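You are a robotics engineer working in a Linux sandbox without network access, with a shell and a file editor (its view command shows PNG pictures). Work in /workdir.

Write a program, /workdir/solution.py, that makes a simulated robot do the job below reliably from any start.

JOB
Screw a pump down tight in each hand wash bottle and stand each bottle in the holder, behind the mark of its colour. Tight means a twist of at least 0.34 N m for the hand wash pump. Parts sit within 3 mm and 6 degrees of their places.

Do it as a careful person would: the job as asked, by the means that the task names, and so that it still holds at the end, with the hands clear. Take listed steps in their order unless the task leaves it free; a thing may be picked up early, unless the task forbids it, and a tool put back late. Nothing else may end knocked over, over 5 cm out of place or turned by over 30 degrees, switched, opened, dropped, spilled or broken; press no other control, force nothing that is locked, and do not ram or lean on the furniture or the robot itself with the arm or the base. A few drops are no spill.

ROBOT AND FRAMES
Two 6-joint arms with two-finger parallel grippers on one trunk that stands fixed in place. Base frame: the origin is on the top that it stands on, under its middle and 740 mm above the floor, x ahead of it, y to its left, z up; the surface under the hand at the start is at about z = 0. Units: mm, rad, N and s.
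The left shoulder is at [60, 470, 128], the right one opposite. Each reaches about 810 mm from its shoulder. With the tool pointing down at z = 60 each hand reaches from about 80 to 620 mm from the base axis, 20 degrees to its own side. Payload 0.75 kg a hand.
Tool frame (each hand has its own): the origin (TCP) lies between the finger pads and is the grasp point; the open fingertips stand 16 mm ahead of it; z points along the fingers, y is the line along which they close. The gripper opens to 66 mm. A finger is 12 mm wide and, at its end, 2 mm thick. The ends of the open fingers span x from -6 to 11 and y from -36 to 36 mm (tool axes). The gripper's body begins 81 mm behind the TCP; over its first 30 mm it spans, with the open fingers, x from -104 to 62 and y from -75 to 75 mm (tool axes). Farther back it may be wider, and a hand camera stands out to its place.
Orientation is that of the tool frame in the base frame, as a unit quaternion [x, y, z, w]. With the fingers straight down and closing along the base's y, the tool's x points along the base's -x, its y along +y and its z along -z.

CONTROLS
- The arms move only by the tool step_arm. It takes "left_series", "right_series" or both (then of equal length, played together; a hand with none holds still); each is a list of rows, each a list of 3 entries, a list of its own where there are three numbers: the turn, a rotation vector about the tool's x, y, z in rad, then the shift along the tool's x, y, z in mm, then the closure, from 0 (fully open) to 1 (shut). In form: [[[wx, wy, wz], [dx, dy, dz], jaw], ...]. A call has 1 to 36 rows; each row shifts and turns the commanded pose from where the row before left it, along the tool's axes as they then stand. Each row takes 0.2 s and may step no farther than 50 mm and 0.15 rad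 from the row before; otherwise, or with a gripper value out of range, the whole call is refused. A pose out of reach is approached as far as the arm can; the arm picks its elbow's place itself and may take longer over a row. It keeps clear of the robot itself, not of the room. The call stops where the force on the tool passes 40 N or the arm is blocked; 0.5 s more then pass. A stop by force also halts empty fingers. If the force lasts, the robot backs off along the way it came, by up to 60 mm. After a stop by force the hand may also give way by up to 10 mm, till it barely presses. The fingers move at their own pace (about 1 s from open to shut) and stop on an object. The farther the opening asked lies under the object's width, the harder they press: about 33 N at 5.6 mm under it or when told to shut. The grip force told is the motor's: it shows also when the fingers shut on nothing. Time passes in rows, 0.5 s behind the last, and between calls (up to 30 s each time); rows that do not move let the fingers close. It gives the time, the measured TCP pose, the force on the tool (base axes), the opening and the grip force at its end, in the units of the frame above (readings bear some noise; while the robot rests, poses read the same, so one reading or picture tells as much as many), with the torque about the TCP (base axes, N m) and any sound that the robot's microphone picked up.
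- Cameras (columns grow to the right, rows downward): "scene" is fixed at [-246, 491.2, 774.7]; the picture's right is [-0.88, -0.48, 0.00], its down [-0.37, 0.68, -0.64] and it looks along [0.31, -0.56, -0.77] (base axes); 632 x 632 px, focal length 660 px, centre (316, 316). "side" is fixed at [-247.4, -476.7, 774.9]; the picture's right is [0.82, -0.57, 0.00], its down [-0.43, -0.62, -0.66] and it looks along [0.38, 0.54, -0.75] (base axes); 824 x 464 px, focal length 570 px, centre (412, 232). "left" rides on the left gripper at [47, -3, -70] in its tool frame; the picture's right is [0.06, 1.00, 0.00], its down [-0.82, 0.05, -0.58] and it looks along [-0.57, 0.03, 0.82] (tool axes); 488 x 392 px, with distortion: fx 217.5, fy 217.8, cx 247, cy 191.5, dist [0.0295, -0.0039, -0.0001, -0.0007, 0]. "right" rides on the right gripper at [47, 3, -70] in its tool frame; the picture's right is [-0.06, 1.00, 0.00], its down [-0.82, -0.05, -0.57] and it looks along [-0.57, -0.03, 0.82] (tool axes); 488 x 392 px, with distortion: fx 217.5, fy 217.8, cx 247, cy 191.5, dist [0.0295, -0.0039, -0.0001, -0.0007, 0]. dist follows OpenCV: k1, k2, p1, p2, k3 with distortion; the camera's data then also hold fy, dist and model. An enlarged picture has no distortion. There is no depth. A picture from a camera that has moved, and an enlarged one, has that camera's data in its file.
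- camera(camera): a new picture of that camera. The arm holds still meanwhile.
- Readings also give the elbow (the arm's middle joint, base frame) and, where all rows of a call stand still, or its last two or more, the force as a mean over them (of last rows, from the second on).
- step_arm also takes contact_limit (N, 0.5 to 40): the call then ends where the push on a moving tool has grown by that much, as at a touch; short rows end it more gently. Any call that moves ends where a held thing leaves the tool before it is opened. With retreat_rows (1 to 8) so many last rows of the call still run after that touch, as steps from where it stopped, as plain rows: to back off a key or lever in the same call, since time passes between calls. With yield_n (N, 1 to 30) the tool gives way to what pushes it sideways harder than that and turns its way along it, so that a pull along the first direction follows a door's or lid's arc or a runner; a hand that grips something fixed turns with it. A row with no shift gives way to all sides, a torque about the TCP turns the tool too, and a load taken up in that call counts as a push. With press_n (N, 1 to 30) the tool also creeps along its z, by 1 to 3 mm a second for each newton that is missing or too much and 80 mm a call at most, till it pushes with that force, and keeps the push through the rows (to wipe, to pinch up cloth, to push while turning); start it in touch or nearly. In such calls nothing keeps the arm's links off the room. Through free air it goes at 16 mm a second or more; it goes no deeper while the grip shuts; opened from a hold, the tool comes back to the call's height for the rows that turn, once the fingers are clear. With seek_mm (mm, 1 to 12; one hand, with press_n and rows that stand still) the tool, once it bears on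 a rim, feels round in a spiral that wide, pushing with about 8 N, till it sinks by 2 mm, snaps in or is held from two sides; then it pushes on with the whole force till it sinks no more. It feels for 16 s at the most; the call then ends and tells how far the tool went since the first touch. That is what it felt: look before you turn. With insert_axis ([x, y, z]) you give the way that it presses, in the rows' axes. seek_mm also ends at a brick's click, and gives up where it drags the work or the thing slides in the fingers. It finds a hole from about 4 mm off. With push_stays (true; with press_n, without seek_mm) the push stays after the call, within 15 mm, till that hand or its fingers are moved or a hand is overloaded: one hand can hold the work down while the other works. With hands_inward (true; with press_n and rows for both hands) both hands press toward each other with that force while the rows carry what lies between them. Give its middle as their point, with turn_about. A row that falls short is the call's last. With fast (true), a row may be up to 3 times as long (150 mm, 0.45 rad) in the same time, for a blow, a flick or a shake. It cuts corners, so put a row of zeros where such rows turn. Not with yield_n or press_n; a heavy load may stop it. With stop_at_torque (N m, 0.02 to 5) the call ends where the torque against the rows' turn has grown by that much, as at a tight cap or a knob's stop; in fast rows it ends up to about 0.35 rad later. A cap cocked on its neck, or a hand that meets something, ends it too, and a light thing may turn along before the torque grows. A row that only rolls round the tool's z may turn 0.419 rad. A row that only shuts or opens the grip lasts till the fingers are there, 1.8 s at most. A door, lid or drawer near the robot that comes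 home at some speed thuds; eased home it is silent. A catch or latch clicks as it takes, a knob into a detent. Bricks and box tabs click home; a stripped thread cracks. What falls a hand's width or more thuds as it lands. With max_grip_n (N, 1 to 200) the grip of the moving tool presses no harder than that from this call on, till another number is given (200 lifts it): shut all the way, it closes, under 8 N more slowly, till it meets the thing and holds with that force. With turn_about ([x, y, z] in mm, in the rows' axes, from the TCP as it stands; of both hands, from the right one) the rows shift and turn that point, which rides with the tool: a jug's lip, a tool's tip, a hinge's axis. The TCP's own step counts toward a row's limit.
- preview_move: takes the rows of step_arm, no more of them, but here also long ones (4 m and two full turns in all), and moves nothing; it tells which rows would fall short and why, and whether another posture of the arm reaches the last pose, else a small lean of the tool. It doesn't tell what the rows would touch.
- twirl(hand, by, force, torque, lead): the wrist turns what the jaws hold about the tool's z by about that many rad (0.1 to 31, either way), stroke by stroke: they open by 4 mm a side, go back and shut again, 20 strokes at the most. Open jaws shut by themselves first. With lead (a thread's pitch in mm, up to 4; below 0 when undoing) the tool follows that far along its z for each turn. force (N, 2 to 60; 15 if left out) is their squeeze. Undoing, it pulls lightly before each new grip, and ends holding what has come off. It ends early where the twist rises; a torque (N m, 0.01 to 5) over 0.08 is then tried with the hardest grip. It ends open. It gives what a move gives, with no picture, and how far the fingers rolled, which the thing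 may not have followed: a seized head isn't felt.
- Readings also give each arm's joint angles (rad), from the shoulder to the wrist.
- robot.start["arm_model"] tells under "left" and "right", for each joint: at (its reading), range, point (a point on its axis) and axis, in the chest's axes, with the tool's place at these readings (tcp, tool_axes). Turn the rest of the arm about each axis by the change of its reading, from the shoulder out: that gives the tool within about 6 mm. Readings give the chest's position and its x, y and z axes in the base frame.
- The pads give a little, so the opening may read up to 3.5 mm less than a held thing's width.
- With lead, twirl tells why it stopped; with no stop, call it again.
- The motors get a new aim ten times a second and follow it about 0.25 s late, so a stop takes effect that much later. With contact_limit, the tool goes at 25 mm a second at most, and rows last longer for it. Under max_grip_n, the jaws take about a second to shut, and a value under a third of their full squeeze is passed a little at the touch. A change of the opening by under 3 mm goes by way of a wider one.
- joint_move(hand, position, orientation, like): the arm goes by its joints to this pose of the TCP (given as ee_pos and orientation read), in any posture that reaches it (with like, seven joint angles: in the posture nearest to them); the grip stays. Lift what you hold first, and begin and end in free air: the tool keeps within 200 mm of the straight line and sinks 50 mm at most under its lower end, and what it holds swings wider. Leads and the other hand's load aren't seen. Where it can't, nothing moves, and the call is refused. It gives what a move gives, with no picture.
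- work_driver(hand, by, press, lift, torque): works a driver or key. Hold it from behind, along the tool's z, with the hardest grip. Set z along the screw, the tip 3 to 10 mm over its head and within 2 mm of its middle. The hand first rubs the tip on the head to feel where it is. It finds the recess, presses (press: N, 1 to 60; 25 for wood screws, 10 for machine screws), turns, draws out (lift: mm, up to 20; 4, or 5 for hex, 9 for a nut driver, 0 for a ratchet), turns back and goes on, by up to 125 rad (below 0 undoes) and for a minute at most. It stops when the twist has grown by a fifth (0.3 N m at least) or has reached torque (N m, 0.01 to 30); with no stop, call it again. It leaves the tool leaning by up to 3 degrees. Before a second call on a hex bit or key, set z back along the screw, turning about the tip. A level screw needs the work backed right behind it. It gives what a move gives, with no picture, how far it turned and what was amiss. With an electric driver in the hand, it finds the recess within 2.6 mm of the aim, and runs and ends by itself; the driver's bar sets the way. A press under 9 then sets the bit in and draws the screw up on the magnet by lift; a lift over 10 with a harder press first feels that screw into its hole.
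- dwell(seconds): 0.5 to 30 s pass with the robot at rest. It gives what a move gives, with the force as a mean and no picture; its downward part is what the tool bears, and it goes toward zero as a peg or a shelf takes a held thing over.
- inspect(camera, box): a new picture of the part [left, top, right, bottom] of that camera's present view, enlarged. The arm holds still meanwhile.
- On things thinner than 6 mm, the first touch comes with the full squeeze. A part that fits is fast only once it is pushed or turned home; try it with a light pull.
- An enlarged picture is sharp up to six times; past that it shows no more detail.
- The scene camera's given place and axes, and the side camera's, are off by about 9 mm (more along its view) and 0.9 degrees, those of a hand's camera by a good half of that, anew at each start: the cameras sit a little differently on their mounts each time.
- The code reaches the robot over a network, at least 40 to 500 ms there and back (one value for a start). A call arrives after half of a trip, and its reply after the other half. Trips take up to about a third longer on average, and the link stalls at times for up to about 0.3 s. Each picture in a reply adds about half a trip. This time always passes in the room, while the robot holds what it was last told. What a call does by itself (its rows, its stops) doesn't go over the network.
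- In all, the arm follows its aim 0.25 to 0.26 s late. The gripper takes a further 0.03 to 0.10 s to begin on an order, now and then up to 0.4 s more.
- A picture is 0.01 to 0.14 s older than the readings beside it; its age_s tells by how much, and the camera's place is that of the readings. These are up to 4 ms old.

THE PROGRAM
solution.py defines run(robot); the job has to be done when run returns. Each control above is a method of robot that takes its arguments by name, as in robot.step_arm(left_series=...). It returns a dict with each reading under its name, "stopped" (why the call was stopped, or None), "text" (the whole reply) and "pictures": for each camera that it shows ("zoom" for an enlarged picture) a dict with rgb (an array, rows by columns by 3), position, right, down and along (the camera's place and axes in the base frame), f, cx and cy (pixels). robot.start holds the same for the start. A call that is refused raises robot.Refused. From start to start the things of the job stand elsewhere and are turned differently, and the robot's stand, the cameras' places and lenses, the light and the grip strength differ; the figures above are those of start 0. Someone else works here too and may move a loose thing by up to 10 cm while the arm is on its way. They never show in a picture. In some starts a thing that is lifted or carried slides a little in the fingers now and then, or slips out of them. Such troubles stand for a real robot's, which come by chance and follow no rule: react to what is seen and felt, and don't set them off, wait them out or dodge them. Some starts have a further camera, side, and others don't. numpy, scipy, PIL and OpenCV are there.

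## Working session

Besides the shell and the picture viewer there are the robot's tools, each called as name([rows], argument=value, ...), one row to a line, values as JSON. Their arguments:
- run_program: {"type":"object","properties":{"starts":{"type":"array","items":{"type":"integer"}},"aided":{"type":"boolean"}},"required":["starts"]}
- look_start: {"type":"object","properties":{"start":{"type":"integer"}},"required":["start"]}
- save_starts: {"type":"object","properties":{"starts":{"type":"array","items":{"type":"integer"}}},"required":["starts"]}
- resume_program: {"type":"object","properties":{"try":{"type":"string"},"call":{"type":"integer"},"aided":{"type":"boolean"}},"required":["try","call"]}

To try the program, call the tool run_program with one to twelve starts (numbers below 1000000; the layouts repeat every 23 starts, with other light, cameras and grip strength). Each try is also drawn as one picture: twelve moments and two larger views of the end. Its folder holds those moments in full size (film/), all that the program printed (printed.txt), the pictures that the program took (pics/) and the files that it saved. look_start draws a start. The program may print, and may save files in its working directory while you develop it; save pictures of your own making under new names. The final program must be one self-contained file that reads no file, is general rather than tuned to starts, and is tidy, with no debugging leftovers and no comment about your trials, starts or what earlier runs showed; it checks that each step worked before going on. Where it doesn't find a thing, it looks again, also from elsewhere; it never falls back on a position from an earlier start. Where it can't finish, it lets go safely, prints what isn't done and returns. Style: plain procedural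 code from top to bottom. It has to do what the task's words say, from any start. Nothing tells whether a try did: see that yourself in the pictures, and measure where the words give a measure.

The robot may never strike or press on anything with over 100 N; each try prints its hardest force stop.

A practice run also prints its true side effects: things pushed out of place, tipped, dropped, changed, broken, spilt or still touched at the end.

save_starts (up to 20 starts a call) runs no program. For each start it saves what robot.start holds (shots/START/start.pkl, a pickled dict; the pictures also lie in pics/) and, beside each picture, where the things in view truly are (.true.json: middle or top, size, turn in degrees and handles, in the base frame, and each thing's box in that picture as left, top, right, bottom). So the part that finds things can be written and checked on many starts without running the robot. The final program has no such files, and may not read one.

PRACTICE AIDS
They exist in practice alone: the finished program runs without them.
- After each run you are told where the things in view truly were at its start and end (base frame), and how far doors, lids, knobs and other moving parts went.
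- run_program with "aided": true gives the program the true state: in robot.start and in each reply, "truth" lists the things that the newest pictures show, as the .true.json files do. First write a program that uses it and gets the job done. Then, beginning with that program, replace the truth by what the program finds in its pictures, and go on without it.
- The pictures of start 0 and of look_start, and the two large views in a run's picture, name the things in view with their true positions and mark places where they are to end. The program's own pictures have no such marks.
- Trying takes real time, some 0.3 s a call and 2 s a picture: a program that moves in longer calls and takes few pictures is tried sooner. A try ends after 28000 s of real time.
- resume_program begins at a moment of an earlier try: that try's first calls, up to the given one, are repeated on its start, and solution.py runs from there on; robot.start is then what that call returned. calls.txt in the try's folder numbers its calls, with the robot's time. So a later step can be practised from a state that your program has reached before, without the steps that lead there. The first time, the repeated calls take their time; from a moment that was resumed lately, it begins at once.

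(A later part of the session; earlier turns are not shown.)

```bash
cd /workdir && ls && cat build.sh && for f in src/*.py; do echo "=== $f"; cat $f; done
```

```text
C008.pkl
C015.pkl
__pycache__
build.sh
core.py
em.py
lay.py
lib.py
lib0.py
mont.py
pics
pnp.py
pnp1.pkl
pnp10.pkl
pnp17.pkl
pnp8.pkl
runs
shots
solution.py
src
start0
t.py
v
vis.py
x1.py
#!/bin/bash
# build.sh [extra]: core.py = src/*.py; solution.py = core + extra
cd /workdir; cat src/*.py > core.py
if [ -n "$1" ]; then cat core.py "$@" > solution.py; else cp core.py solution.py; fi
python3 -m py_compile solution.py
=== src/10_head.py
"""Screws a pump into each hand wash bottle and stands each bottle in the holder.

Lengths are in mm and angles in rad. A pose is a 4 x 4 matrix in the base frame.
"""
import cv2
import numpy as np
from scipy.optimize import least_squares
from scipy.spatial.transform import Rotation

HANDS = ("left", "right")
OTHER = {"left": "right", "right": "left"}
COLOURS = ("blue", "purple")
UP = np.array([0.0, 0.0, 1.0])

# What the program knows: the robot, its last readings, each arm's state and the things found.
S = {}


class Trouble(Exception):
    """A step did not work; the message says which."""


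# ---------------------------------------------------------------- geometry

def unit(v):
    return np.asarray(v, float) / np.linalg.norm(v)


def rot(v):
    return cv2.Rodrigues(np.asarray(v, float))[0]


def pose(R, p):
    T = np.eye(4)
    T[:3, :3], T[:3, 3] = R, p
    return T


def inv(T):
    return pose(T[:3, :3].T, -T[:3, :3].T @ T[:3, 3])


def apply(T, P):
    return np.asarray(P, float) @ T[:3, :3].T + T[:3, 3]


def twist(v):
    """The pose that turns by the rotation vector v[:3] and shifts by v[3:]."""
    return pose(rot(v[:3]), v[3:])


def untwist(T):
    return np.r_[Rotation.from_matrix(T[:3, :3]).as_rotvec(), T[:3, 3]]


def frame(p, z, x):
    """The pose at p with its z along z and its x as near to x as may be."""
    z = unit(z)
    x = unit(np.asarray(x, float) - z * np.dot(x, z))
    return pose(np.c_[x, np.cross(z, x), z], p)


def flat(x, y, yaw=0.0, z=0.0):
    return pose(rot([0, 0, yaw]), [x, y, z])


def moved(T, shift):
    return pose(T[:3, :3], T[:3, 3] + shift)


def heading(angle):
    return np.array([np.cos(angle), np.sin(angle), 0.0])


def bearing(v):
    return np.arctan2(v[1], v[0])


def wrap(angle):
    return (angle + np.pi) % (2 * np.pi) - np.pi


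def lean(T):
    return np.arccos(np.clip(T[2, 2], -1, 1))


=== src/20_kin.py
# ---------------------------------------------------------------- the arms' kinematics

SHOULDER = {"left": np.array([60.0, 470.0, 128.0]), "right": np.array([60.0, -470.0, 128.0])}
SENSE = {"left": -1.0, "right": 1.0}
UPPER_ARM = np.array([59.55, 0.0, 300.0])
FOREARM, WRIST_TO_TCP = 300.0, 199.8
# The joints' ranges, less a margin; the wrist's bend also keeps off its singular zero.
LOW = np.array([-2.9, -1.7, 0.15, -2.95, 0.25, -2.98])
HIGH = np.array([2.9, 1.17, 3.0, 2.95, 2.15, 2.98])
OPEN = 66.0


def turns(axis, angles):
    R = np.zeros((len(angles), 3, 3))
    i, j = (axis + 1) % 3, (axis + 2) % 3
    R[:, axis, axis] = 1
    R[:, i, i] = R[:, j, j] = np.cos(angles)
    R[:, j, i] = np.sin(angles)
    R[:, i, j] = -np.sin(angles)
    return R


def chain(hand, Q):
    """Tool poses, elbows and wrists for rows of joint angles."""
    Q, s = np.atleast_2d(Q), SENSE[hand]
    R = turns(2, s * Q[:, 0]) @ turns(1, Q[:, 1])
    elbow = SHOULDER[hand] + R @ UPPER_ARM
    R = R @ turns(1, Q[:, 2])
    wrist = elbow + FOREARM * R[:, :, 2]
    T = np.tile(np.eye(4), (len(Q), 1, 1))
    T[:, :3, :3] = R @ turns(2, s * Q[:, 3]) @ turns(1, Q[:, 4]) @ turns(2, s * Q[:, 5])
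    T[:, :3, 3] = wrist + WRIST_TO_TCP * T[:, :3, 2]
    return T, elbow, wrist


def fk(hand, q):
    return chain(hand, q)[0][0]


def ik(hand, T):
    """Rows of joint angles (elbow up, wrist bent forward) for tool poses; NaN out of reach."""
    T, s = np.reshape(T, (-1, 4, 4)), SENSE[hand]
    w = T[:, :3, 3] - WRIST_TO_TCP * T[:, :3, 2] - SHOULDER[hand]
    d, upper = np.linalg.norm(w, axis=1), np.linalg.norm(UPPER_ARM)
    yaw, slope = np.arctan2(w[:, 1], w[:, 0]), np.arccos(w[:, 2] / d)
    with np.errstate(invalid="ignore"):
        q2 = slope - np.arccos((upper ** 2 + d ** 2 - FOREARM ** 2) / (2 * upper * d))
        fore = slope + np.arccos((FOREARM ** 2 + d ** 2 - upper ** 2) / (2 * FOREARM * d))
    q2 -= np.arctan2(UPPER_ARM[0], UPPER_ARM[2])
    M = turns(1, -fore) @ turns(2, -yaw) @ T[:, :3, :3]
    return np.c_[s * yaw, q2, fore - q2, s * np.arctan2(M[:, 1, 2], M[:, 0, 2]),
                 np.arccos(np.clip(M[:, 2, 2], -1, 1)), s * np.arctan2(M[:, 2, 1], -M[:, 2, 0])]


def slack(hand, Q):
    """How far each row of true joint angles is from its nearest limit; below 0 out of reach."""
    Q = np.atleast_2d(Q) - S[hand]["offset"]
    return np.nan_to_num(np.minimum(Q - LOW, HIGH - Q).min(1), nan=-1.0)


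def motor_angles(hand):
    """The joints as the motors read them, made finer by the TCP's reading."""
    now = S["now"]
    q = np.array(now[hand + "_joint angles"])[[0, 1, 3, 4, 5, 6]]
    P = chain(hand, q + np.r_[np.zeros((1, 6)), 1e-4 * np.eye(6)])[0][:, :3, 3]
    J = (P[1:] - P[0]).T / 1e-4
    return q + J.T @ np.linalg.solve(J @ J.T + 1e4 * np.eye(3), now[hand + "_ee_pos"] - P[0])


def angles(hand):
    return motor_angles(hand) + S[hand]["offset"]


def tool(hand):
    return fk(hand, angles(hand))


def width(hand):
    return S["now"][hand + "_grip_width"]


=== src/30_move.py
# ---------------------------------------------------------------- moving the soft joints

# How far each joint trails its command through friction.
FRICTION = np.array([4.0, 9.0, 8.5, 4.0, 2.5, 5.0]) * 1e-3


def sag(hand, Q):
    """How far the shoulder and the elbow come to rest below their commands."""
    T, elbow, wrist = chain(hand, Q)
    out = np.c_[np.cos(SENSE[hand] * Q[:, 0]), np.sin(SENSE[hand] * Q[:, 0])]
    e, w, t = (((P - SHOULDER[hand])[:, :2] * out).sum(1) for P in (elbow, wrist, T[:, :3, 3]))
    forearm = 1.25 * (w - e) + 0.38 * (t - w)
    drop = np.zeros_like(Q)
    drop[:, 1] = 2.4e-5 * (2.25 * e + forearm)
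    drop[:, 2] = 2.6e-5 * forearm
    return drop


def rest_command(hand):
    """The command under which the arm would rest where it is now."""
    q = motor_angles(hand)
    return q - sag(hand, q[None])[0]


def step(hand, rows, **options):
    S["now"] = S["robot"].step_arm(**{hand + "_series": rows}, **options)
    return S["now"]["stopped"]


def follow(hand, Q, **options):
    """Runs through rows of true joint angles, one in 0.2 s. Returns why it stopped, or None."""
    arm = S[hand]
    Q = np.atleast_2d(Q) - arm["offset"]
    last, commands = motor_angles(hand), [arm["command"]]
    for q, drop in zip(Q, sag(hand, Q)):
        arm["drag"] = np.clip(arm["drag"] + 4 * (q - last), -FRICTION, FRICTION)
        commands.append(q - drop + arm["drag"])
        last = q
    T = chain(hand, np.array(commands))[0]
    rows = []
    for a, b in zip(T, T[1:]):
        d = untwist(inv(a) @ b)
        n = int(max(np.linalg.norm(d[:3]) / 0.145, np.linalg.norm(d[3:]) / 49)) + 1
        for k in range(n):
            shift = rot(-d[:3] * k / n) @ d[3:] / n
            rows.append([(d[:3] / n).tolist(), shift.tolist(), arm["jaw"]])
    for i in range(0, len(rows), 36):
        stopped = step(hand, rows[i:i + 36], **options)
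        if stopped:
            arm["command"], arm["drag"] = rest_command(hand), np.zeros(6)
            return stopped
    arm["command"] = commands[-1] + arm["trust"] * (motor_angles(hand) - last)
    return None


def paced(hand, Q, speed):
    """Rows along a path of joint angles, at speed mm a row, with a soft start and stop."""
    Q = np.array(Q)
    T = chain(hand, Q)[0]
    length = np.maximum(np.linalg.norm(np.diff(T[:, :3, 3], axis=0), axis=1),
                        260 * np.abs(np.diff(Q, axis=0)).max(1))
    along = np.r_[0, np.cumsum(length + 1e-9)]
    n = int(np.ceil(along[-1] / speed)) + 3
    k = np.arange(n)
    s = np.cumsum(np.minimum(1, np.minimum((k + 1) / 2.5, ((n - k) / 4) ** 1.5)))
    return np.array([np.interp(s / s[-1] * along[-1], along, column) for column in Q.T]).T


def line(hand, A, B):
    """Joint angles along the straight line from one tool pose to another."""
    d = untwist(inv(A) @ B)
    n = int(max(np.linalg.norm(d[:3]) / 0.06, np.linalg.norm(d[3:]) / 10)) + 2
    return ik(hand, [A @ twist(d * t) for t in np.linspace(0, 1, n)])
```

```bash
cd /workdir && cat lib.py && cat vis.py
```

```text
import numpy as np, cv2, pickle
from scipy.spatial.transform import Rotation as Rot
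np.set_printoptions(precision=2,suppress=True,linewidth=170)
HANDS=('left','right')
def unit(v):
    v=np.asarray(v,float); return v/np.linalg.norm(v)
def rot(v): return cv2.Rodrigues(np.asarray(v,float))[0]
def rotvec(R): return Rot.from_matrix(R).as_rotvec()
def pose(R,p):
    T=np.eye(4); T[:3,:3]=R; T[:3,3]=p; return T
def inv(T): return pose(T[:3,:3].T,-T[:3,:3].T@T[:3,3])
def apply(T,P): return np.asarray(P,float)@T[:3,:3].T+T[:3,3]
def twist(v): return pose(rot(v[:3]),v[3:])
def untwist(T): return np.r_[rotvec(T[:3,:3]),T[:3,3]]
def read(r,h): return pose(Rot.from_quat(r[h+'_orientation']).as_matrix(),r[h+'_ee_pos'])
def joints(r,h): return np.array(r[h+'_joint angles'])[[0,1,3,4,5,6]]
def campose(p):
    R=np.c_[p['right'],p['down'],p['along']]; U,_,V=np.linalg.svd(R)
    return pose(U@V,p['position'])
def tool(p,z,x):
    z=unit(z); x=unit(np.asarray(x,float)-z*np.dot(x,z)); return pose(np.c_[x,np.cross(z,x),z],p)
def arm_model(st,h):
    m=st['arm_model'][h]; k=[0,1,3,4,5,6]
    U,_,V=np.linalg.svd(np.array(m['tool_axes']).T)
    c=np.array([0,0,128.])
    return dict(at=np.array(m['at'])[k],range=np.array(m['range'])[k],point=np.array(m['point'])[k]+c,axis=np.array([unit(a) for a in np.array(m['axis'])[k]]),tool=pose(U@V,np.array(m['tcp'])+c))
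def fk(m,q,full=False):
    T=np.eye(4); P=[];A=[]
    for i in range(6):
        P.append(apply(T,m['point'][i]));A.append(T[:3,:3]@m['axis'][i])
        R=rot(m['axis'][i]*(q[i]-m['at'][i]))
        T=T@pose(R,m['point'][i]-R@m['point'][i])
    T=T@m['tool']
    return (T,np.array(P),np.array(A)) if full else T
def ik(m,T,q,n=40):
    q=np.array(q,float)
    for _ in range(n):
        F,P,A=fk(m,q,True)
        e=np.r_[200*rotvec(T[:3,:3]@F[:3,:3].T),T[:3,3]-F[:3,3]]
        if np.abs(e).max()<0.05: return q,True
        J=np.r_[200*A.T,np.cross(A,F[:3,3]-P).T]
        d=np.linalg.solve(J.T@J+4*np.eye(6),J.T@e)
        q=np.clip(q+d*min(1,0.4/np.abs(d).max()),m['range'][:,0],m['range'][:,1])
    return q,False
def rows_between(A,B,jaw,mm=35,rad=0.12):
    w=rotvec(A[:3,:3].T@B[:3,:3]); d=B[:3,3]-A[:3,3]
    n=max(1,int(np.ceil(max(np.linalg.norm(d)/mm,np.linalg.norm(w)/rad))))
    out=[];R=A[:3,:3]
    for i in range(n):
        out.append([(w/n).tolist(),(R.T@d/n).tolist(),jaw]); R=R@rot(w/n)
    return out
def project(p,X,T=None):
    T=campose(p) if T is None else T
    c=(np.atleast_2d(X)-T[:3,3])@T[:3,:3]
    x=c[:,0]/c[:,2];y=c[:,1]/c[:,2]
    if 'dist' in p:
        k1,k2,p1,p2,k3=p['dist']; r=x*x+y*y; g=1+k1*r+k2*r*r
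        x,y=x*g+2*p1*x*y+p2*(r+2*x*x),y*g+p1*(r+2*y*y)+2*p2*x*y
    return np.c_[p['cx']+p['f']*x,p['cy']+p.get('fy',p['f'])*y]
def triangulate(obs):
    A=np.zeros((3,3));b=np.zeros(3)
    for p,uv in obs:
        T=campose(p); d=unit(T[:3,:3]@[(uv[0]-p['cx'])/p['f'],(uv[1]-p['cy'])/p['f'],1]); M=np.eye(3)-np.outer(d,d); A+=M;b+=M@T[:3,3]
    return np.linalg.solve(A,b)
def zoom(robot,p,cam,X,size):
    c=project(p,X)[0]; z=(np.array(X)-p['position'])@p['along']; h=size/2*p['f']/z
    H,W=p['rgb'].shape[:2]
    box=[int(max(0,c[0]-h)),int(max(0,c[1]-h)),int(min(W,c[0]+h)),int(min(H,c[1]+h))]
    return robot.inspect(camera=cam,box=box)['pictures']['zoom']
def jmove(robot,h,T,q=None):
    kw={} if q is None else dict(like=[float(v) for v in np.insert(q,2,0)])
    return robot.joint_move(hand=h,position=T[:3,3].tolist(),orientation=Rot.from_matrix(T[:3,:3]).as_quat().tolist(),**kw)

def hand_spheres(width=66):
    S=[]
    for s in(-1,1):
        y=width/2
        S+=[(1,s*(y+2),11,6),(1,s*(y+5),0,8),(1,s*(y+9),-14,12)]
        for x in(-1,1): S+=[(x*10,s*(y+14),-30,11),(x*17,s*(y+18),-46,12),(x*21,s*(y+20),-60,12)]
    for y in(-60,-30,0,30,60): S+=[(-8,y,-88,22),(10,y,-88,22)]
    S+=[(52,0,-80,13),(0,0,-125,32),(0,0,-165,35),(0,0,-200,38),(-42,0,-122,20),(-78,12,-120,29),(-78,-12,-120,29)]
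    return np.array(S,float)
def arm_spheres(m,q,width=66,load=None):
    T,P,A=fk(m,q,True)
    H=hand_spheres(width)
    if load is not None: H=np.r_[H,load]
    out=[np.c_[apply(T,H[:,:3]),H[:,3]]]
    corner=P[2]-60*np.cross(A[1],unit(P[2]-P[1]))
    for a,b,r,t in((P[1],P[2],40,np.linspace(0.4,1,4)),(P[2],P[4],36,np.linspace(0.1,0.9,7))):
        out.append(np.c_[a+np.outer(t,b-a),np.full(len(t),r)])
    out.append(np.c_[[corner],[45]])
    return np.vstack(out)
def seg_dist(P,a,b):
    a=np.array(a,float);d=np.array(b,float)-a
    t=np.clip((P-a)@d/(d@d),0,1); return np.linalg.norm(P-a-np.outer(t,d),axis=1)
def box_dist(P,T,half):
    d=np.abs((P-T[:3,3])@T[:3,:3])-half
    return np.linalg.norm(np.maximum(d,0),axis=1)+np.minimum(d.max(1),0)
def cyl_dist(P,xy,r,top):
    d=np.c_[np.linalg.norm(P[:,:2]-xy,axis=1)-r,P[:,2]-top]
    return np.linalg.norm(np.maximum(d,0),axis=1)+np.minimum(d.max(1),0)
def truth_world(tr):
    W=[lambda P:P[:,2],lambda P:seg_dist(P,[0,0,90],[-160,0,560])-22,lambda P:cyl_dist(P,[0,0],47,95),lambda P:640-P[:,0],
       lambda P:cyl_dist(P,[60,470],75,100),lambda P:cyl_dist(P,[60,-470],75,100)]
    for t in tr:
        T=pose(rot([0,0,np.radians(t['yaw'])]),t['centre'])
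        if 'holder' in t['name']: W.append(lambda P,T=T:box_dist(P,T,[95,50,14]))
        elif 'bottle' in t['name']: W.append(lambda P,T=T:cyl_dist(P,T[:2,3],29,112))
        elif 'pump' in t['name']: W.append(lambda P,T=T:box_dist(P,T,[30,64,21]))
        elif 'leaflet' in t['name']:
            def f(P,T=T):
                L=(P-T[:3,3])@T[:3,:3]; n=unit([0,-265,160])
                return np.maximum(box_dist(P,T,[210,97,133]),(L-[0,-97,-133])@n)
            W.append(f)
    return W
def clearance(S,W,other=None):
    c=min((f(S[:,:3])-S[:,3]).min() for f in W)
    if other is not None:
        c=min(c,(np.linalg.norm(S[:,None,:3]-other[None,:,:3],axis=2)-S[:,None,3]-other[None,:,3]).min())
    return c
def jpath(m,qa,qb,mm=40,rad=0.13):
    n=1
    while True:
        Q=[qa+(qb-qa)*t for t in np.linspace(0,1,n+1)]; T=[fk(m,q) for q in Q]
        D=np.array([untwist(inv(a)@b) for a,b in zip(T,T[1:])])
        k=max(np.linalg.norm(D[:,3:],axis=1).max()/mm,np.linalg.norm(D[:,:3],axis=1).max()/rad,np.abs(qb-qa).max()/n/0.2)
        if k<=1: return Q,T
        n=int(np.ceil(n*k))
def send(robot,h,Ts,jaw,**kw):
    rows=[[d[:3].tolist(),d[3:].tolist(),jaw] for d in(untwist(inv(a)@b) for a,b in zip(Ts,Ts[1:]))]
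    for i in range(0,len(rows),36):
        r=robot.step_arm(**{h+'_series':rows[i:i+36]},**kw)
        if r['stopped']: print('STOPPED',r['stopped']); break
    return r
CAM={'left':tool([47.3,-2.9,-70.8],[-0.574,0.035,0.818],[0.0605,0.998,0]),'right':tool([47.2,2.6,-70.4],[-0.574,-0.034,0.818],[-0.06,0.998,0])}
import json
def loadpic(path):
    p=json.load(open(path.replace('.png','.json')))
    p={k:(np.array(v) if isinstance(v,list) else v) for k,v in p.items()}
    p['rgb']=cv2.imread(path)[...,::-1].copy(); return p
def planeview(p,T,ext,res,C=None):
    xs=np.arange(ext[0],ext[1],1/res); ys=np.arange(ext[3],ext[2],-1/res)
    X,Y=np.meshgrid(xs,ys); uv=project(p,apply(T,np.c_[X.ravel(),Y.ravel(),0*X.ravel()]),C).astype(np.float32)
    return cv2.remap(p['rgb'],uv[:,0].reshape(X.shape),uv[:,1].reshape(X.shape),cv2.INTER_CUBIC)
def grid(im,ext,res,step=10):
    im=im[...,::-1].copy(); g=im.copy()
    for x in range(int(np.ceil(ext[0]/step))*step,int(ext[1])+1,step):
        u=int(round((x-ext[0])*res)); cv2.line(g,(u,0),(u,im.shape[0]),(0,255,0),1); cv2.putText(im,str(x),(u+1,10),0,0.35,(0,255,255))
    for y in range(int(np.ceil(ext[2]/step))*step,int(ext[3])+1,step):
        v=int(round((ext[3]-y)*res)); cv2.line(g,(0,v),(im.shape[1],v),(0,255,0),1); cv2.putText(im,str(y),(1,v-1),0,0.35,(0,255,255))
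    return cv2.addWeighted(g,0.25,im,0.75,0)
def bfk(m,Q):
    Q=np.atleast_2d(Q); n=len(Q); R=np.tile(np.eye(3),(n,1,1)); t=np.zeros((n,3)); P=np.zeros((n,6,3)); A=np.zeros((n,6,3))
    for i in range(6):
        a=m['axis'][i]; K=np.cross(np.eye(3),a); d=(Q[:,i]-m['at'][i])[:,None,None]
        P[:,i]=R@m['point'][i]+t; A[:,i]=R@a
        R=R@(np.eye(3)+np.sin(d)*K+(1-np.cos(d))*(K@K)); t=P[:,i]-R@m['point'][i]
    T=np.tile(np.eye(4),(n,1,1)); T[:,:3,:3]=R; T[:,:3,3]=t
    return T@m['tool'],P,A
from lib import *
def ring(r,z,n=48,c=(0,0)):
    a=np.arange(n)*2*np.pi/n
    return np.c_[c[0]+r*np.cos(a),c[1]+r*np.sin(a),np.full(n,float(z))]
def rect(cx,cy,hx,hy,z): return np.array([[cx-hx,cy-hy,z],[cx+hx,cy-hy,z],[cx+hx,cy+hy,z],[cx-hx,cy+hy,z]],float)
def channels(p):
    if 'ch' not in p:
        a=cv2.GaussianBlur(p['rgb'].astype(np.float32),(0,0),0.7)
        r,g,b=a[...,0],a[...,1],a[...,2]
        p['ch']=dict(light=a.mean(2),white=a.min(2),colour=b-0.5*(r+g)+0.5*np.abs(r-g))
    return p['ch']
def pix(p,Pc):
    z=np.maximum(Pc[:,2],1.0); x=Pc[:,0]/z;y=Pc[:,1]/z
    if 'dist' in p:
        k1,k2,p1,p2,k3=p['dist']; r=np.minimum(x*x+y*y,4); g=1+k1*r+k2*r*r
        x,y=x*g+2*p1*x*y+p2*(r+2*x*x),y*g+p1*(r+2*y*y)+2*p2*x*y
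    return np.c_[p['cx']+p['f']*x,p['cy']+p.get('fy',p['f'])*y]
def outline(p,T,P,step):
    """points, outward image normals along the outline of convex point set"""
    uv=pix(p,apply(T,P)); k=cv2.convexHull(uv.astype(np.float32),returnPoints=False,clockwise=False).ravel()
    a,b=k,np.roll(k,-1); L=np.linalg.norm(uv[b]-uv[a],axis=1); c=np.r_[0,np.cumsum(L)]
    n=int(np.clip(c[-1]/step,6,150)); s=(np.arange(n)+.5)*c[-1]/n; i=np.searchsorted(c,s)-1; t=((s-c[i])/L[i])[:,None]
    X=P[a[i]]*(1-t)+P[b[i]]*t
    d=(uv[b[i]]-uv[a[i]])/L[i][:,None]
    return X,np.c_[d[:,1],-d[:,0]],uv[k]
def sample(im,uv):
    return cv2.remap(im,uv[...,0].astype(np.float32),uv[...,1].astype(np.float32),cv2.INTER_LINEAR,borderMode=cv2.BORDER_REPLICATE)
def find_edges(p,uv,n,ch,reach,sign=1):
    s=np.arange(-reach-1,reach+1.01,0.5)
    prof=sample(channels(p)[ch],uv[:,None]+n[:,None]*s[None,:,None])*sign
    g=prof[:,:-2]-prof[:,2:]; s=s[1:-1]
    k=np.argmax(g[:,1:-1]*np.exp(-0.5*(s[1:-1]/reach)**2),1)+1; i=np.arange(len(k))
    a,b,c=g[i,k-1],g[i,k],g[i,k+1]
    off=s[k]+0.5*np.clip(0.5*(a-c)/np.minimum(a-2*b+c,-1e-6),-1,1)
    return off,b
HOLDER=[(rect(0,0,94.7,49.7,27.5),'light',1)]
for sx in(-1,1):
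    HOLDER.append((rect(47.5*sx,-36,20,5.5,28.2),'colour',1))
    HOLDER.append((ring(30.4,26.5,48,(47.5*sx,6.7)),'light',-1))
def fit1(p,T,model,reaches=(16,10,6,3,2,2),mask=None):
    Hh,Ww=p['rgb'].shape[:2]
    for reach in reaches:
        Xs,Ns,Us,Ws=[],[],[],[]
        for P,ch,sg in model:
            X,n,_=outline(p,T,P,4); uv=pix(p,apply(T,X))
            ok=(uv[:,0]>3)&(uv[:,1]>3)&(uv[:,0]<Ww-4)&(uv[:,1]<Hh-4)
            if mask is not None: ok&=sample(mask,uv[None])[0]==0
            if not ok.any(): continue
            X,n,uv=X[ok],n[ok],uv[ok]
            off,g=find_edges(p,uv,n,ch,reach,sg)
            Xs.append(X);Ns.append(n);Us.append(uv+n*off[:,None]);Ws.append(np.clip((g-2)/8,0,1)*(1 if sg>0 else 0.4))
        if not Xs: return T,None,None
        X,n,U,w=map(np.concatenate,(Xs,Ns,Us,Ws))
        for it in range(4):
            f=lambda v:((pix(p,apply(T@twist(v),X))-U)*n).sum(1)
            r=f(np.zeros(6)); J=np.array([(f(e*h)-r)/h for e,h in zip(np.eye(6),[1e-4]*3+[1e-2]*3)]).T
            ww=w/(1+(r/(reach*0.25))**2)
            A=J.T@(J*ww[:,None])
            T=T@twist(-np.linalg.solve(A+np.diag([1e4]*3+[.3]*3)*reach/8,J.T@(ww*r)))
    return T,A,(U,r,ww)
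def draw(p,T,model,im=None,col=(0,255,0),k=1):
    if im is None: im=cv2.resize(p['rgb'][...,::-1].copy(),None,fx=k,fy=k,interpolation=cv2.INTER_CUBIC)
    for m in model:
        X,n,h=outline(p,T,m[0],6)
        for u in pix(p,apply(T,X)): cv2.circle(im,tuple((np.clip((u+.5)*k-.5,-1e4,1e4)*16).astype(int).tolist()),12,col,-1,cv2.LINE_AA,4)
    return im
```

View /workdir/start0/pics/000_scene.png

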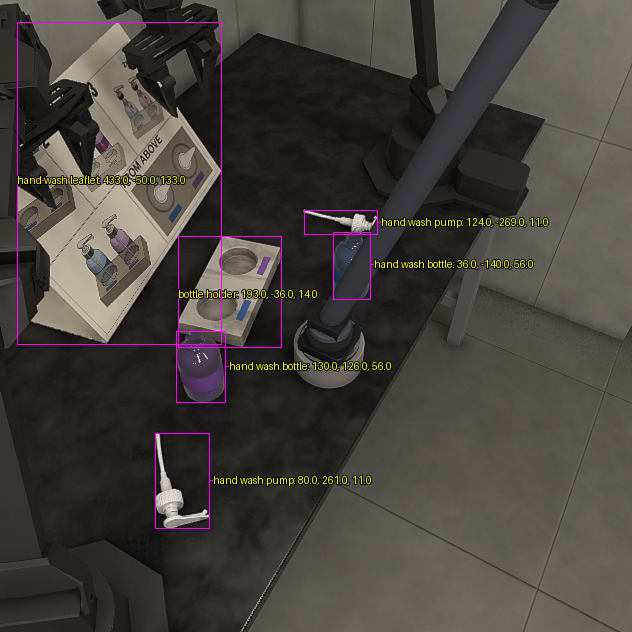

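View /workdir/start0/pics/000_side.png

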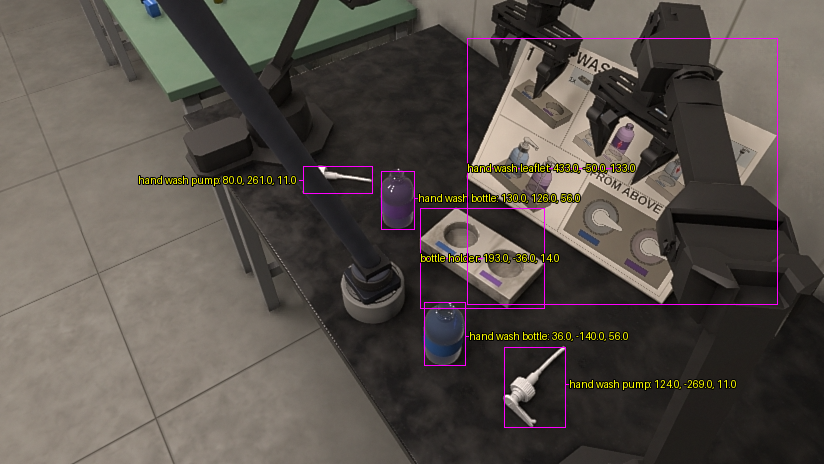

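```bash
cd /workdir && cat em.py pnp.py x1.py mont.py; ls runs runs/005_start3/pics v | head -150; cat shots/0/pics/000_scene.true.json
```

```text
from vis import *
from scipy.optimize import least_squares
def grav(m,q):
    T,P,A=fk(m,q,True); g=np.array([0,0,-9.81e-3])
    M=[(1,0.79,P[1]+0.7*(P[2]-P[1])),(2,0.6,P[2]+0.35*(P[4]-P[2])),(3,0.32,P[2]+0.83*(P[4]-P[2])),(4,0.085,apply(T,[0,0,-150])),(5,0.7,apply(T,[-10,0,-105]))]
    return np.array([sum(mm*np.cross(r-P[i],g)@A[i] for k,mm,r in M if k>=i) for i in range(6)])
def run(feat,verbose=True):
  tot=[]
  for st in(10,17,1,8):
    am,out=pickle.load(open(f'pnp{st}.pkl','rb'))
    for h in HANDS:
        m=arm_model({'arm_model':am},h); D=[d for d in out if d['h']==h]
        tau=np.array([grav(m,d['q']) for d in D]); L=np.array([np.linalg.cholesky(np.linalg.inv(np.linalg.inv(d['A'])*0.5**2+np.diag([.001]*3+[.3]*3)**2)).T for d in D])
        Q=np.array([d['q'] for d in D]); S=np.array([np.sign(d['qc']-d['qp']) for d in D]); Ti=np.array([inv(d['T']) for d in D]); H=np.array([d['H'] for d in D])
        def err(v):
            q=Q+v[6:12]
            if 'c' in feat: q=q+v[15:21]*tau
            if 'b' in feat: q=q+v[21:27]*S
            if 's' in feat: q=q+v[27:33]*np.tanh(tau/0.05)
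            if 'g' in feat: q=q+v[33:39]*(Q-[1.2,0.3,1.3,0,1.4,0])
            E=Ti@np.linalg.inv(bfk(m,q)[0]@CAM[h]@twist(v[:6]))@H@twist([0,0,v[12],v[13],v[14],0])
            return np.c_[Rot.from_matrix(E[:,:3,:3]).as_rotvec(),E[:,:3,3]]
        sig=np.r_[[.02]*3,[8]*3,[.05]*6,.005,.4,.4,[.05]*24]
        def f(v): return np.r_[np.einsum('nij,nj->ni',L,err(v)).ravel(),v/sig]
        sol=least_squares(f,np.zeros(39),x_scale=sig,max_nfev=10)
        sol=least_squares(f,sol.x,loss='cauchy',f_scale=2,x_scale=sig,max_nfev=40)
        v=sol.x; E=err(v)*[57,57,57,1,1,1]
        tot.append(sol.cost)
        if verbose:
            print(st,h,'cost %.0f'%sol.cost,'med',np.median(np.abs(E),0),'mount',v[:6]*[57,57,57,1,1,1],'off',v[6:12]*1e3)
            for k,nm in enumerate('cbsg'):
                if nm in feat: print('      ',nm,v[15+6*k:21+6*k]*1e3)
  print(feat,np.round(tot),flush=True)
if __name__=='__main__':
    run('');run('c');run('cb',False);run('cs',False);run('cg',False);run('cbsg')
from vis import *
from mont import mont
import sys
def finger_mask(p):
    m=np.zeros(p['rgb'].shape[:2],np.uint8)
    cv2.fillPoly(m,[np.array([[0,175],[175,125],[195,175],[90,392],[0,392]]),np.array([[488,175],[305,120],[295,175],[390,392],[488,392]])],255)
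    return m
for st in(10,17,1,8):
    s,data=pickle.load(open(f'runs/009_start{st}/cal.pkl','rb'))
    ims=[];out=[]
    for d in data:
        p=d['p']; H=pose(rot([0,0,np.radians(d['H']['yaw'])]),np.r_[d['H']['centre'][:2],0])
        best=None
        for a in [(0,0),(.04,0),(-.04,0),(0,.04),(0,-.04)]:
            T,A,x=fit1(p,twist([a[0],a[1],0,0,0,0])@inv(campose(p))@H,HOLDER,mask=finger_mask(p))
            if x is not None and (best is None or x[2].sum()>best[2][2].sum()): best=T,A,x
        T,A,x=best
        C=H@inv(T); sd=np.sqrt(np.diag(np.linalg.inv(A)))*0.3
        e=np.r_[np.degrees(rotvec(C[:3,:3]@campose(p)[:3,:3].T)),C[:3,3]-p['position']]
        rms=np.sqrt((x[2]*x[1]**2).sum()/x[2].sum())
        if st==0: print(d['h'],d['q'],e,round(rms,2),int(x[2].sum()))
        ims.append(draw(p,T,HOLDER)); out.append(dict(h=d['h'],q=joints(d['r'],d['h']),qc=d['q'],qp=d['qp'],T=T,A=A,H=H,rms=rms,n=x[2].sum(),C0=campose(p),read=read(d['r'],d['h'])))
    pickle.dump((s['arm_model'],out),open(f'pnp{st}.pkl','wb'))
    if st==10: mont(ims[::4],'v/a.png',4,488,392)
np.set_printoptions(precision=1,suppress=True,linewidth=170)
def run(robot):
    S['robot']=robot; S['now']=robot.start
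    for h in HANDS:
        S[h]=dict(offset=np.zeros(6),jaw=0.0,drag=np.zeros(6),trust=0.3); S[h]['command']=rest_command(h)
    h='left'; rng=np.random.default_rng(0)
    follow(h,paced(h,line(h,tool(h),frame([250,300,300],-UP,[-1,0,0])),30))
    log=[]
    for trust in (0.0,0.3,0.6,1.0):
      S[h]['trust']=trust; E=[]
      for i in range(8):
        T=frame([rng.uniform(80,220),rng.uniform(60,300),rng.uniform(150,230)],-UP,heading(np.pi+rng.uniform(-1,1)))
        q=ik(h,T)[0]
        follow(h,paced(h,[angles(h),q],30))
        e=[]
        for k in range(5):
            e.append(np.linalg.norm(tool(h)[:3,3]-T[:3,3])); 
            if trust==0.3: print('   ',k,(angles(h)-q)*1e3,tool(h)[:3,3]-T[:3,3],S[h]['drag']*1e3)
            if k<4: follow(h,[q,q])
        E.append(e)
      print(trust,np.array(E).T, np.mean(E,0))
    for i in range(6):
        step(h,[[[0,0,0],[0,0,0],0]]*3); print(angles(h)*1e3)
import sys,cv2,numpy as np
def mont(files,out,cols,w,h):
    ims=[]
    for f in files:
        im=cv2.imread(f) if isinstance(f,str) else f
        if im is None: im=np.zeros((h,w,3),np.uint8)
        s=min(w/im.shape[1],h/im.shape[0])
        im=cv2.resize(im,None,fx=s,fy=s,interpolation=cv2.INTER_AREA if s<1 else cv2.INTER_CUBIC)
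        c=np.zeros((h,w,3),np.uint8); c[:im.shape[0],:im.shape[1]]=im[:h,:w]
        if isinstance(f,str): cv2.putText(c,f[-34:],(3,14),0,0.45,(0,255,255),1)
        ims.append(c)
    while len(ims)%cols: ims.append(np.zeros((h,w,3),np.uint8))
    cv2.imwrite(out,np.vstack([np.hstack(ims[i:i+cols]) for i in range(0,len(ims),cols)]))
if __name__=='__main__':
    mont(sys.argv[5:],sys.argv[1],int(sys.argv[2]),int(sys.argv[3]),int(sys.argv[4]))
runs:
002_start1
004_start3
005_start3
006_start3
007_start3
008_start10
008_start3
009_start1
009_start10
009_start17
009_start8
010_start17

runs/005_start3/pics:
000_left.json
000_left.png
000_right.json
000_right.png
000_scene.json
000_scene.png
000_side.json
000_side.png
008_zoom.json
008_zoom.png
009_zoom.json
009_zoom.png
011_zoom.json
011_zoom.png
012_zoom.json
012_zoom.png
013_zoom.json
013_zoom.png
014_zoom.json
014_zoom.png
015_zoom.json
015_zoom.png
016_zoom.json
016_zoom.png
017_zoom.json
017_zoom.png
018_zoom.json
018_zoom.png
019_zoom.json
019_zoom.png
020_zoom.json
020_zoom.png

v:
a.png
b.png
{"time_s": 0.0, "things": [{"name": "bottle holder", "centre": [193.0, -36.0, 14.0], "size": [190.0, 100.0, 28.0], "yaw": -76.0, "tilt": 0, "foot_top_z": [0.0, 28.0], "box": [178, 236, 281, 347]}, {"name": "hand wash bottle", "centre": [36.0, -140.0, 56.0], "size": [58.0, 58.0, 112.0], "yaw": -24.0, "tilt": 0, "foot_top_z": [0.0, 112.0], "box": [333, 232, 370, 299]}, {"name": "hand wash bottle", "centre": [130.0, 126.0, 56.0], "size": [58.0, 58.0, 112.0], "yaw": -89.0, "tilt": 0, "foot_top_z": [0.0, 112.0], "box": [176, 331, 225, 402]}, {"name": "hand wash pump", "centre": [80.0, 261.0, 11.0], "size": [59.0, 32.0, 128.0], "yaw": -131.0, "tilt": 90, "foot_top_z": [-14.0, 36.0], "box": [155, 433, 209, 528]}, {"name": "hand wash pump",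 "centre": [124.0, -269.0, 11.0], "size": [59.0, 32.0, 128.0], "yaw": -79.0, "tilt": 90, "foot_top_z": [-14.0, 36.0], "box": [304, 210, 377, 234]}, {"name": "hand wash leaflet", "centre": [433.0, -50.0, 133.0], "size": [420.0, 193.0, 265.0], "yaw": -79.0, "tilt": 0, "foot_top_z": [0.0, 265.0], "box": [17, 22, 221, 344]}]}
```

```bash
cd /workdir && python3 mont.py v/a.png 4 488 392 runs/005_start3/pics/0{08,09,11,12,13,14,15,16,17,18,19,20}_zoom.png; python3 - <<'E'
import json
for s in range(23):
    T={}
    for c in ('scene','side','left','right'):
        try: t=json.load(open(f'/workdir/shots/{s}/pics/000_{c}.true.json'))['things']
        except: continue
        for x in t: T[(x['name'],tuple(x['centre']))]=x
    print(s,' | '.join('%s %d %d %d'%(x['name'].split()[-1][:4],x['centre'][0],x['centre'][1],x['yaw']) for k,x in sorted(T.items())))
E
```

```text
0 hold 193 -36 -76 | bott 36 -140 -24 | bott 130 126 -89 | leaf 433 -50 -79 | pump 80 261 -131 | pump 124 -269 -79
1 hold 229 90 94 | bott 28 134 -76 | bott 184 -84 -143 | leaf 456 79 -98 | pump 106 286 -76 | pump 175 -297 -93
2 hold 183 46 -85 | bott 3 129 -106 | bott 124 -102 -83 | leaf 425 -21 -97 | pump 122 -230 -55 | pump 171 280 -124
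3 hold 206 40 -84 | bott -3 130 -90 | bott 193 -127 -25 | leaf 421 -9 -88 | pump 175 -272 -62 | pump 204 215 -80
4 hold 145 80 -80 | bott 143 -130 62 | bott 178 231 -79 | leaf 455 113 -82 | pump 28 319 -116 | pump 219 -245 -78
5 hold 180 -56 141 | bott 21 -135 -62 | bott 25 102 -101 | leaf 445 -15 -97 | pump 105 202 -86 | pump 126 -280 -104
6 hold 163 -66 -101 | bott 20 -141 -68 | bott 188 123 -122 | leaf 422 36 -82 | pump 46 133 -140 | pump 129 -347 -106
7 hold 220 145 -88 | bott 65 215 43 | bott 68 93 51 | pump 193 -104 -107 | pump 206 359 -137
8 hold 184 -58 -87 | bott 65 -139 -70 | bott 105 128 -34 | leaf 386 -48 -100 | pump 126 -275 -90 | pump 166 248 -105
9 hold 148 -38 -65 | bott -4 -211 -95 | bott 67 181 9 | leaf 399 64 -95 | pump 196 269 -132 | pump 240 -240 -93
10 hold 185 23 -82 | bott 15 145 -94 | bott 170 -152 174 | leaf 381 108 -87 | pump 130 207 -89 | pump 144 -302 -48
11 hold 205 -86 105 | bott 51 -137 -60 | bott 150 107 -88 | leaf 439 -17 -93 | pump 123 -323 -79 | pump 206 265 -107
12 hold 224 81 -107 | bott 17 196 -54 | bott 71 -144 68 | leaf 450 130 -93 | pump 109 -269 -79 | pump 203 307 -113
13 hold 201 65 -79 | bott 68 -103 -157 | bott 156 265 -109 | leaf 464 132 -91 | pump 131 -209 -104 | pump 277 407 -95
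14 hold 227 40 -92 | bott 58 102 126 | bott 112 -96 3 | leaf 420 -36 -93 | pump 100 -186 -90 | pump 213 306 -130
15 hold 193 66 -97 | bott 3 -124 160 | bott 20 197 89 | leaf 430 33 -85 | pump 84 313 -68 | pump 164 -140 -43
16 hold 238 42 -96 | bott 68 179 95 | bott 135 -112 -87 | leaf 435 90 -96 | pump 162 285 -71 | pump 284 -237 -68
17 hold 213 28 -81 | bott 34 -206 93 | bott 92 151 -130 | leaf 473 41 -94 | pump 227 336 -100 | pump 306 -244 -87
18 hold 157 11 -89 | bott 100 -147 -121 | bott 189 186 -78 | leaf 467 -28 -90 | pump 135 322 -137 | pump 229 -203 -67
19 hold 194 17 -97 | bott 145 -133 -102 | bott 227 174 27 | leaf 412 41 -92 | pump 66 302 -88 | pump 99 -295 -59
20 hold 217 68 -68 | bott 5 150 -74 | bott 88 -99 -125 | leaf 446 87 -84 | pump 183 340 -125 | pump 269 -245 -99
21 hold 210 17 -83 | bott 0 -160 -166 | bott 18 130 -125 | leaf 421 -45 -90 | pump 170 252 -83 | pump 216 -162 -98
22 hold 186 62 -103 | bott 23 217 85 | bott 118 -137 -173 | leaf 406 5 -88 | pump 175 -237 -88 | pump 176 313 -131
```

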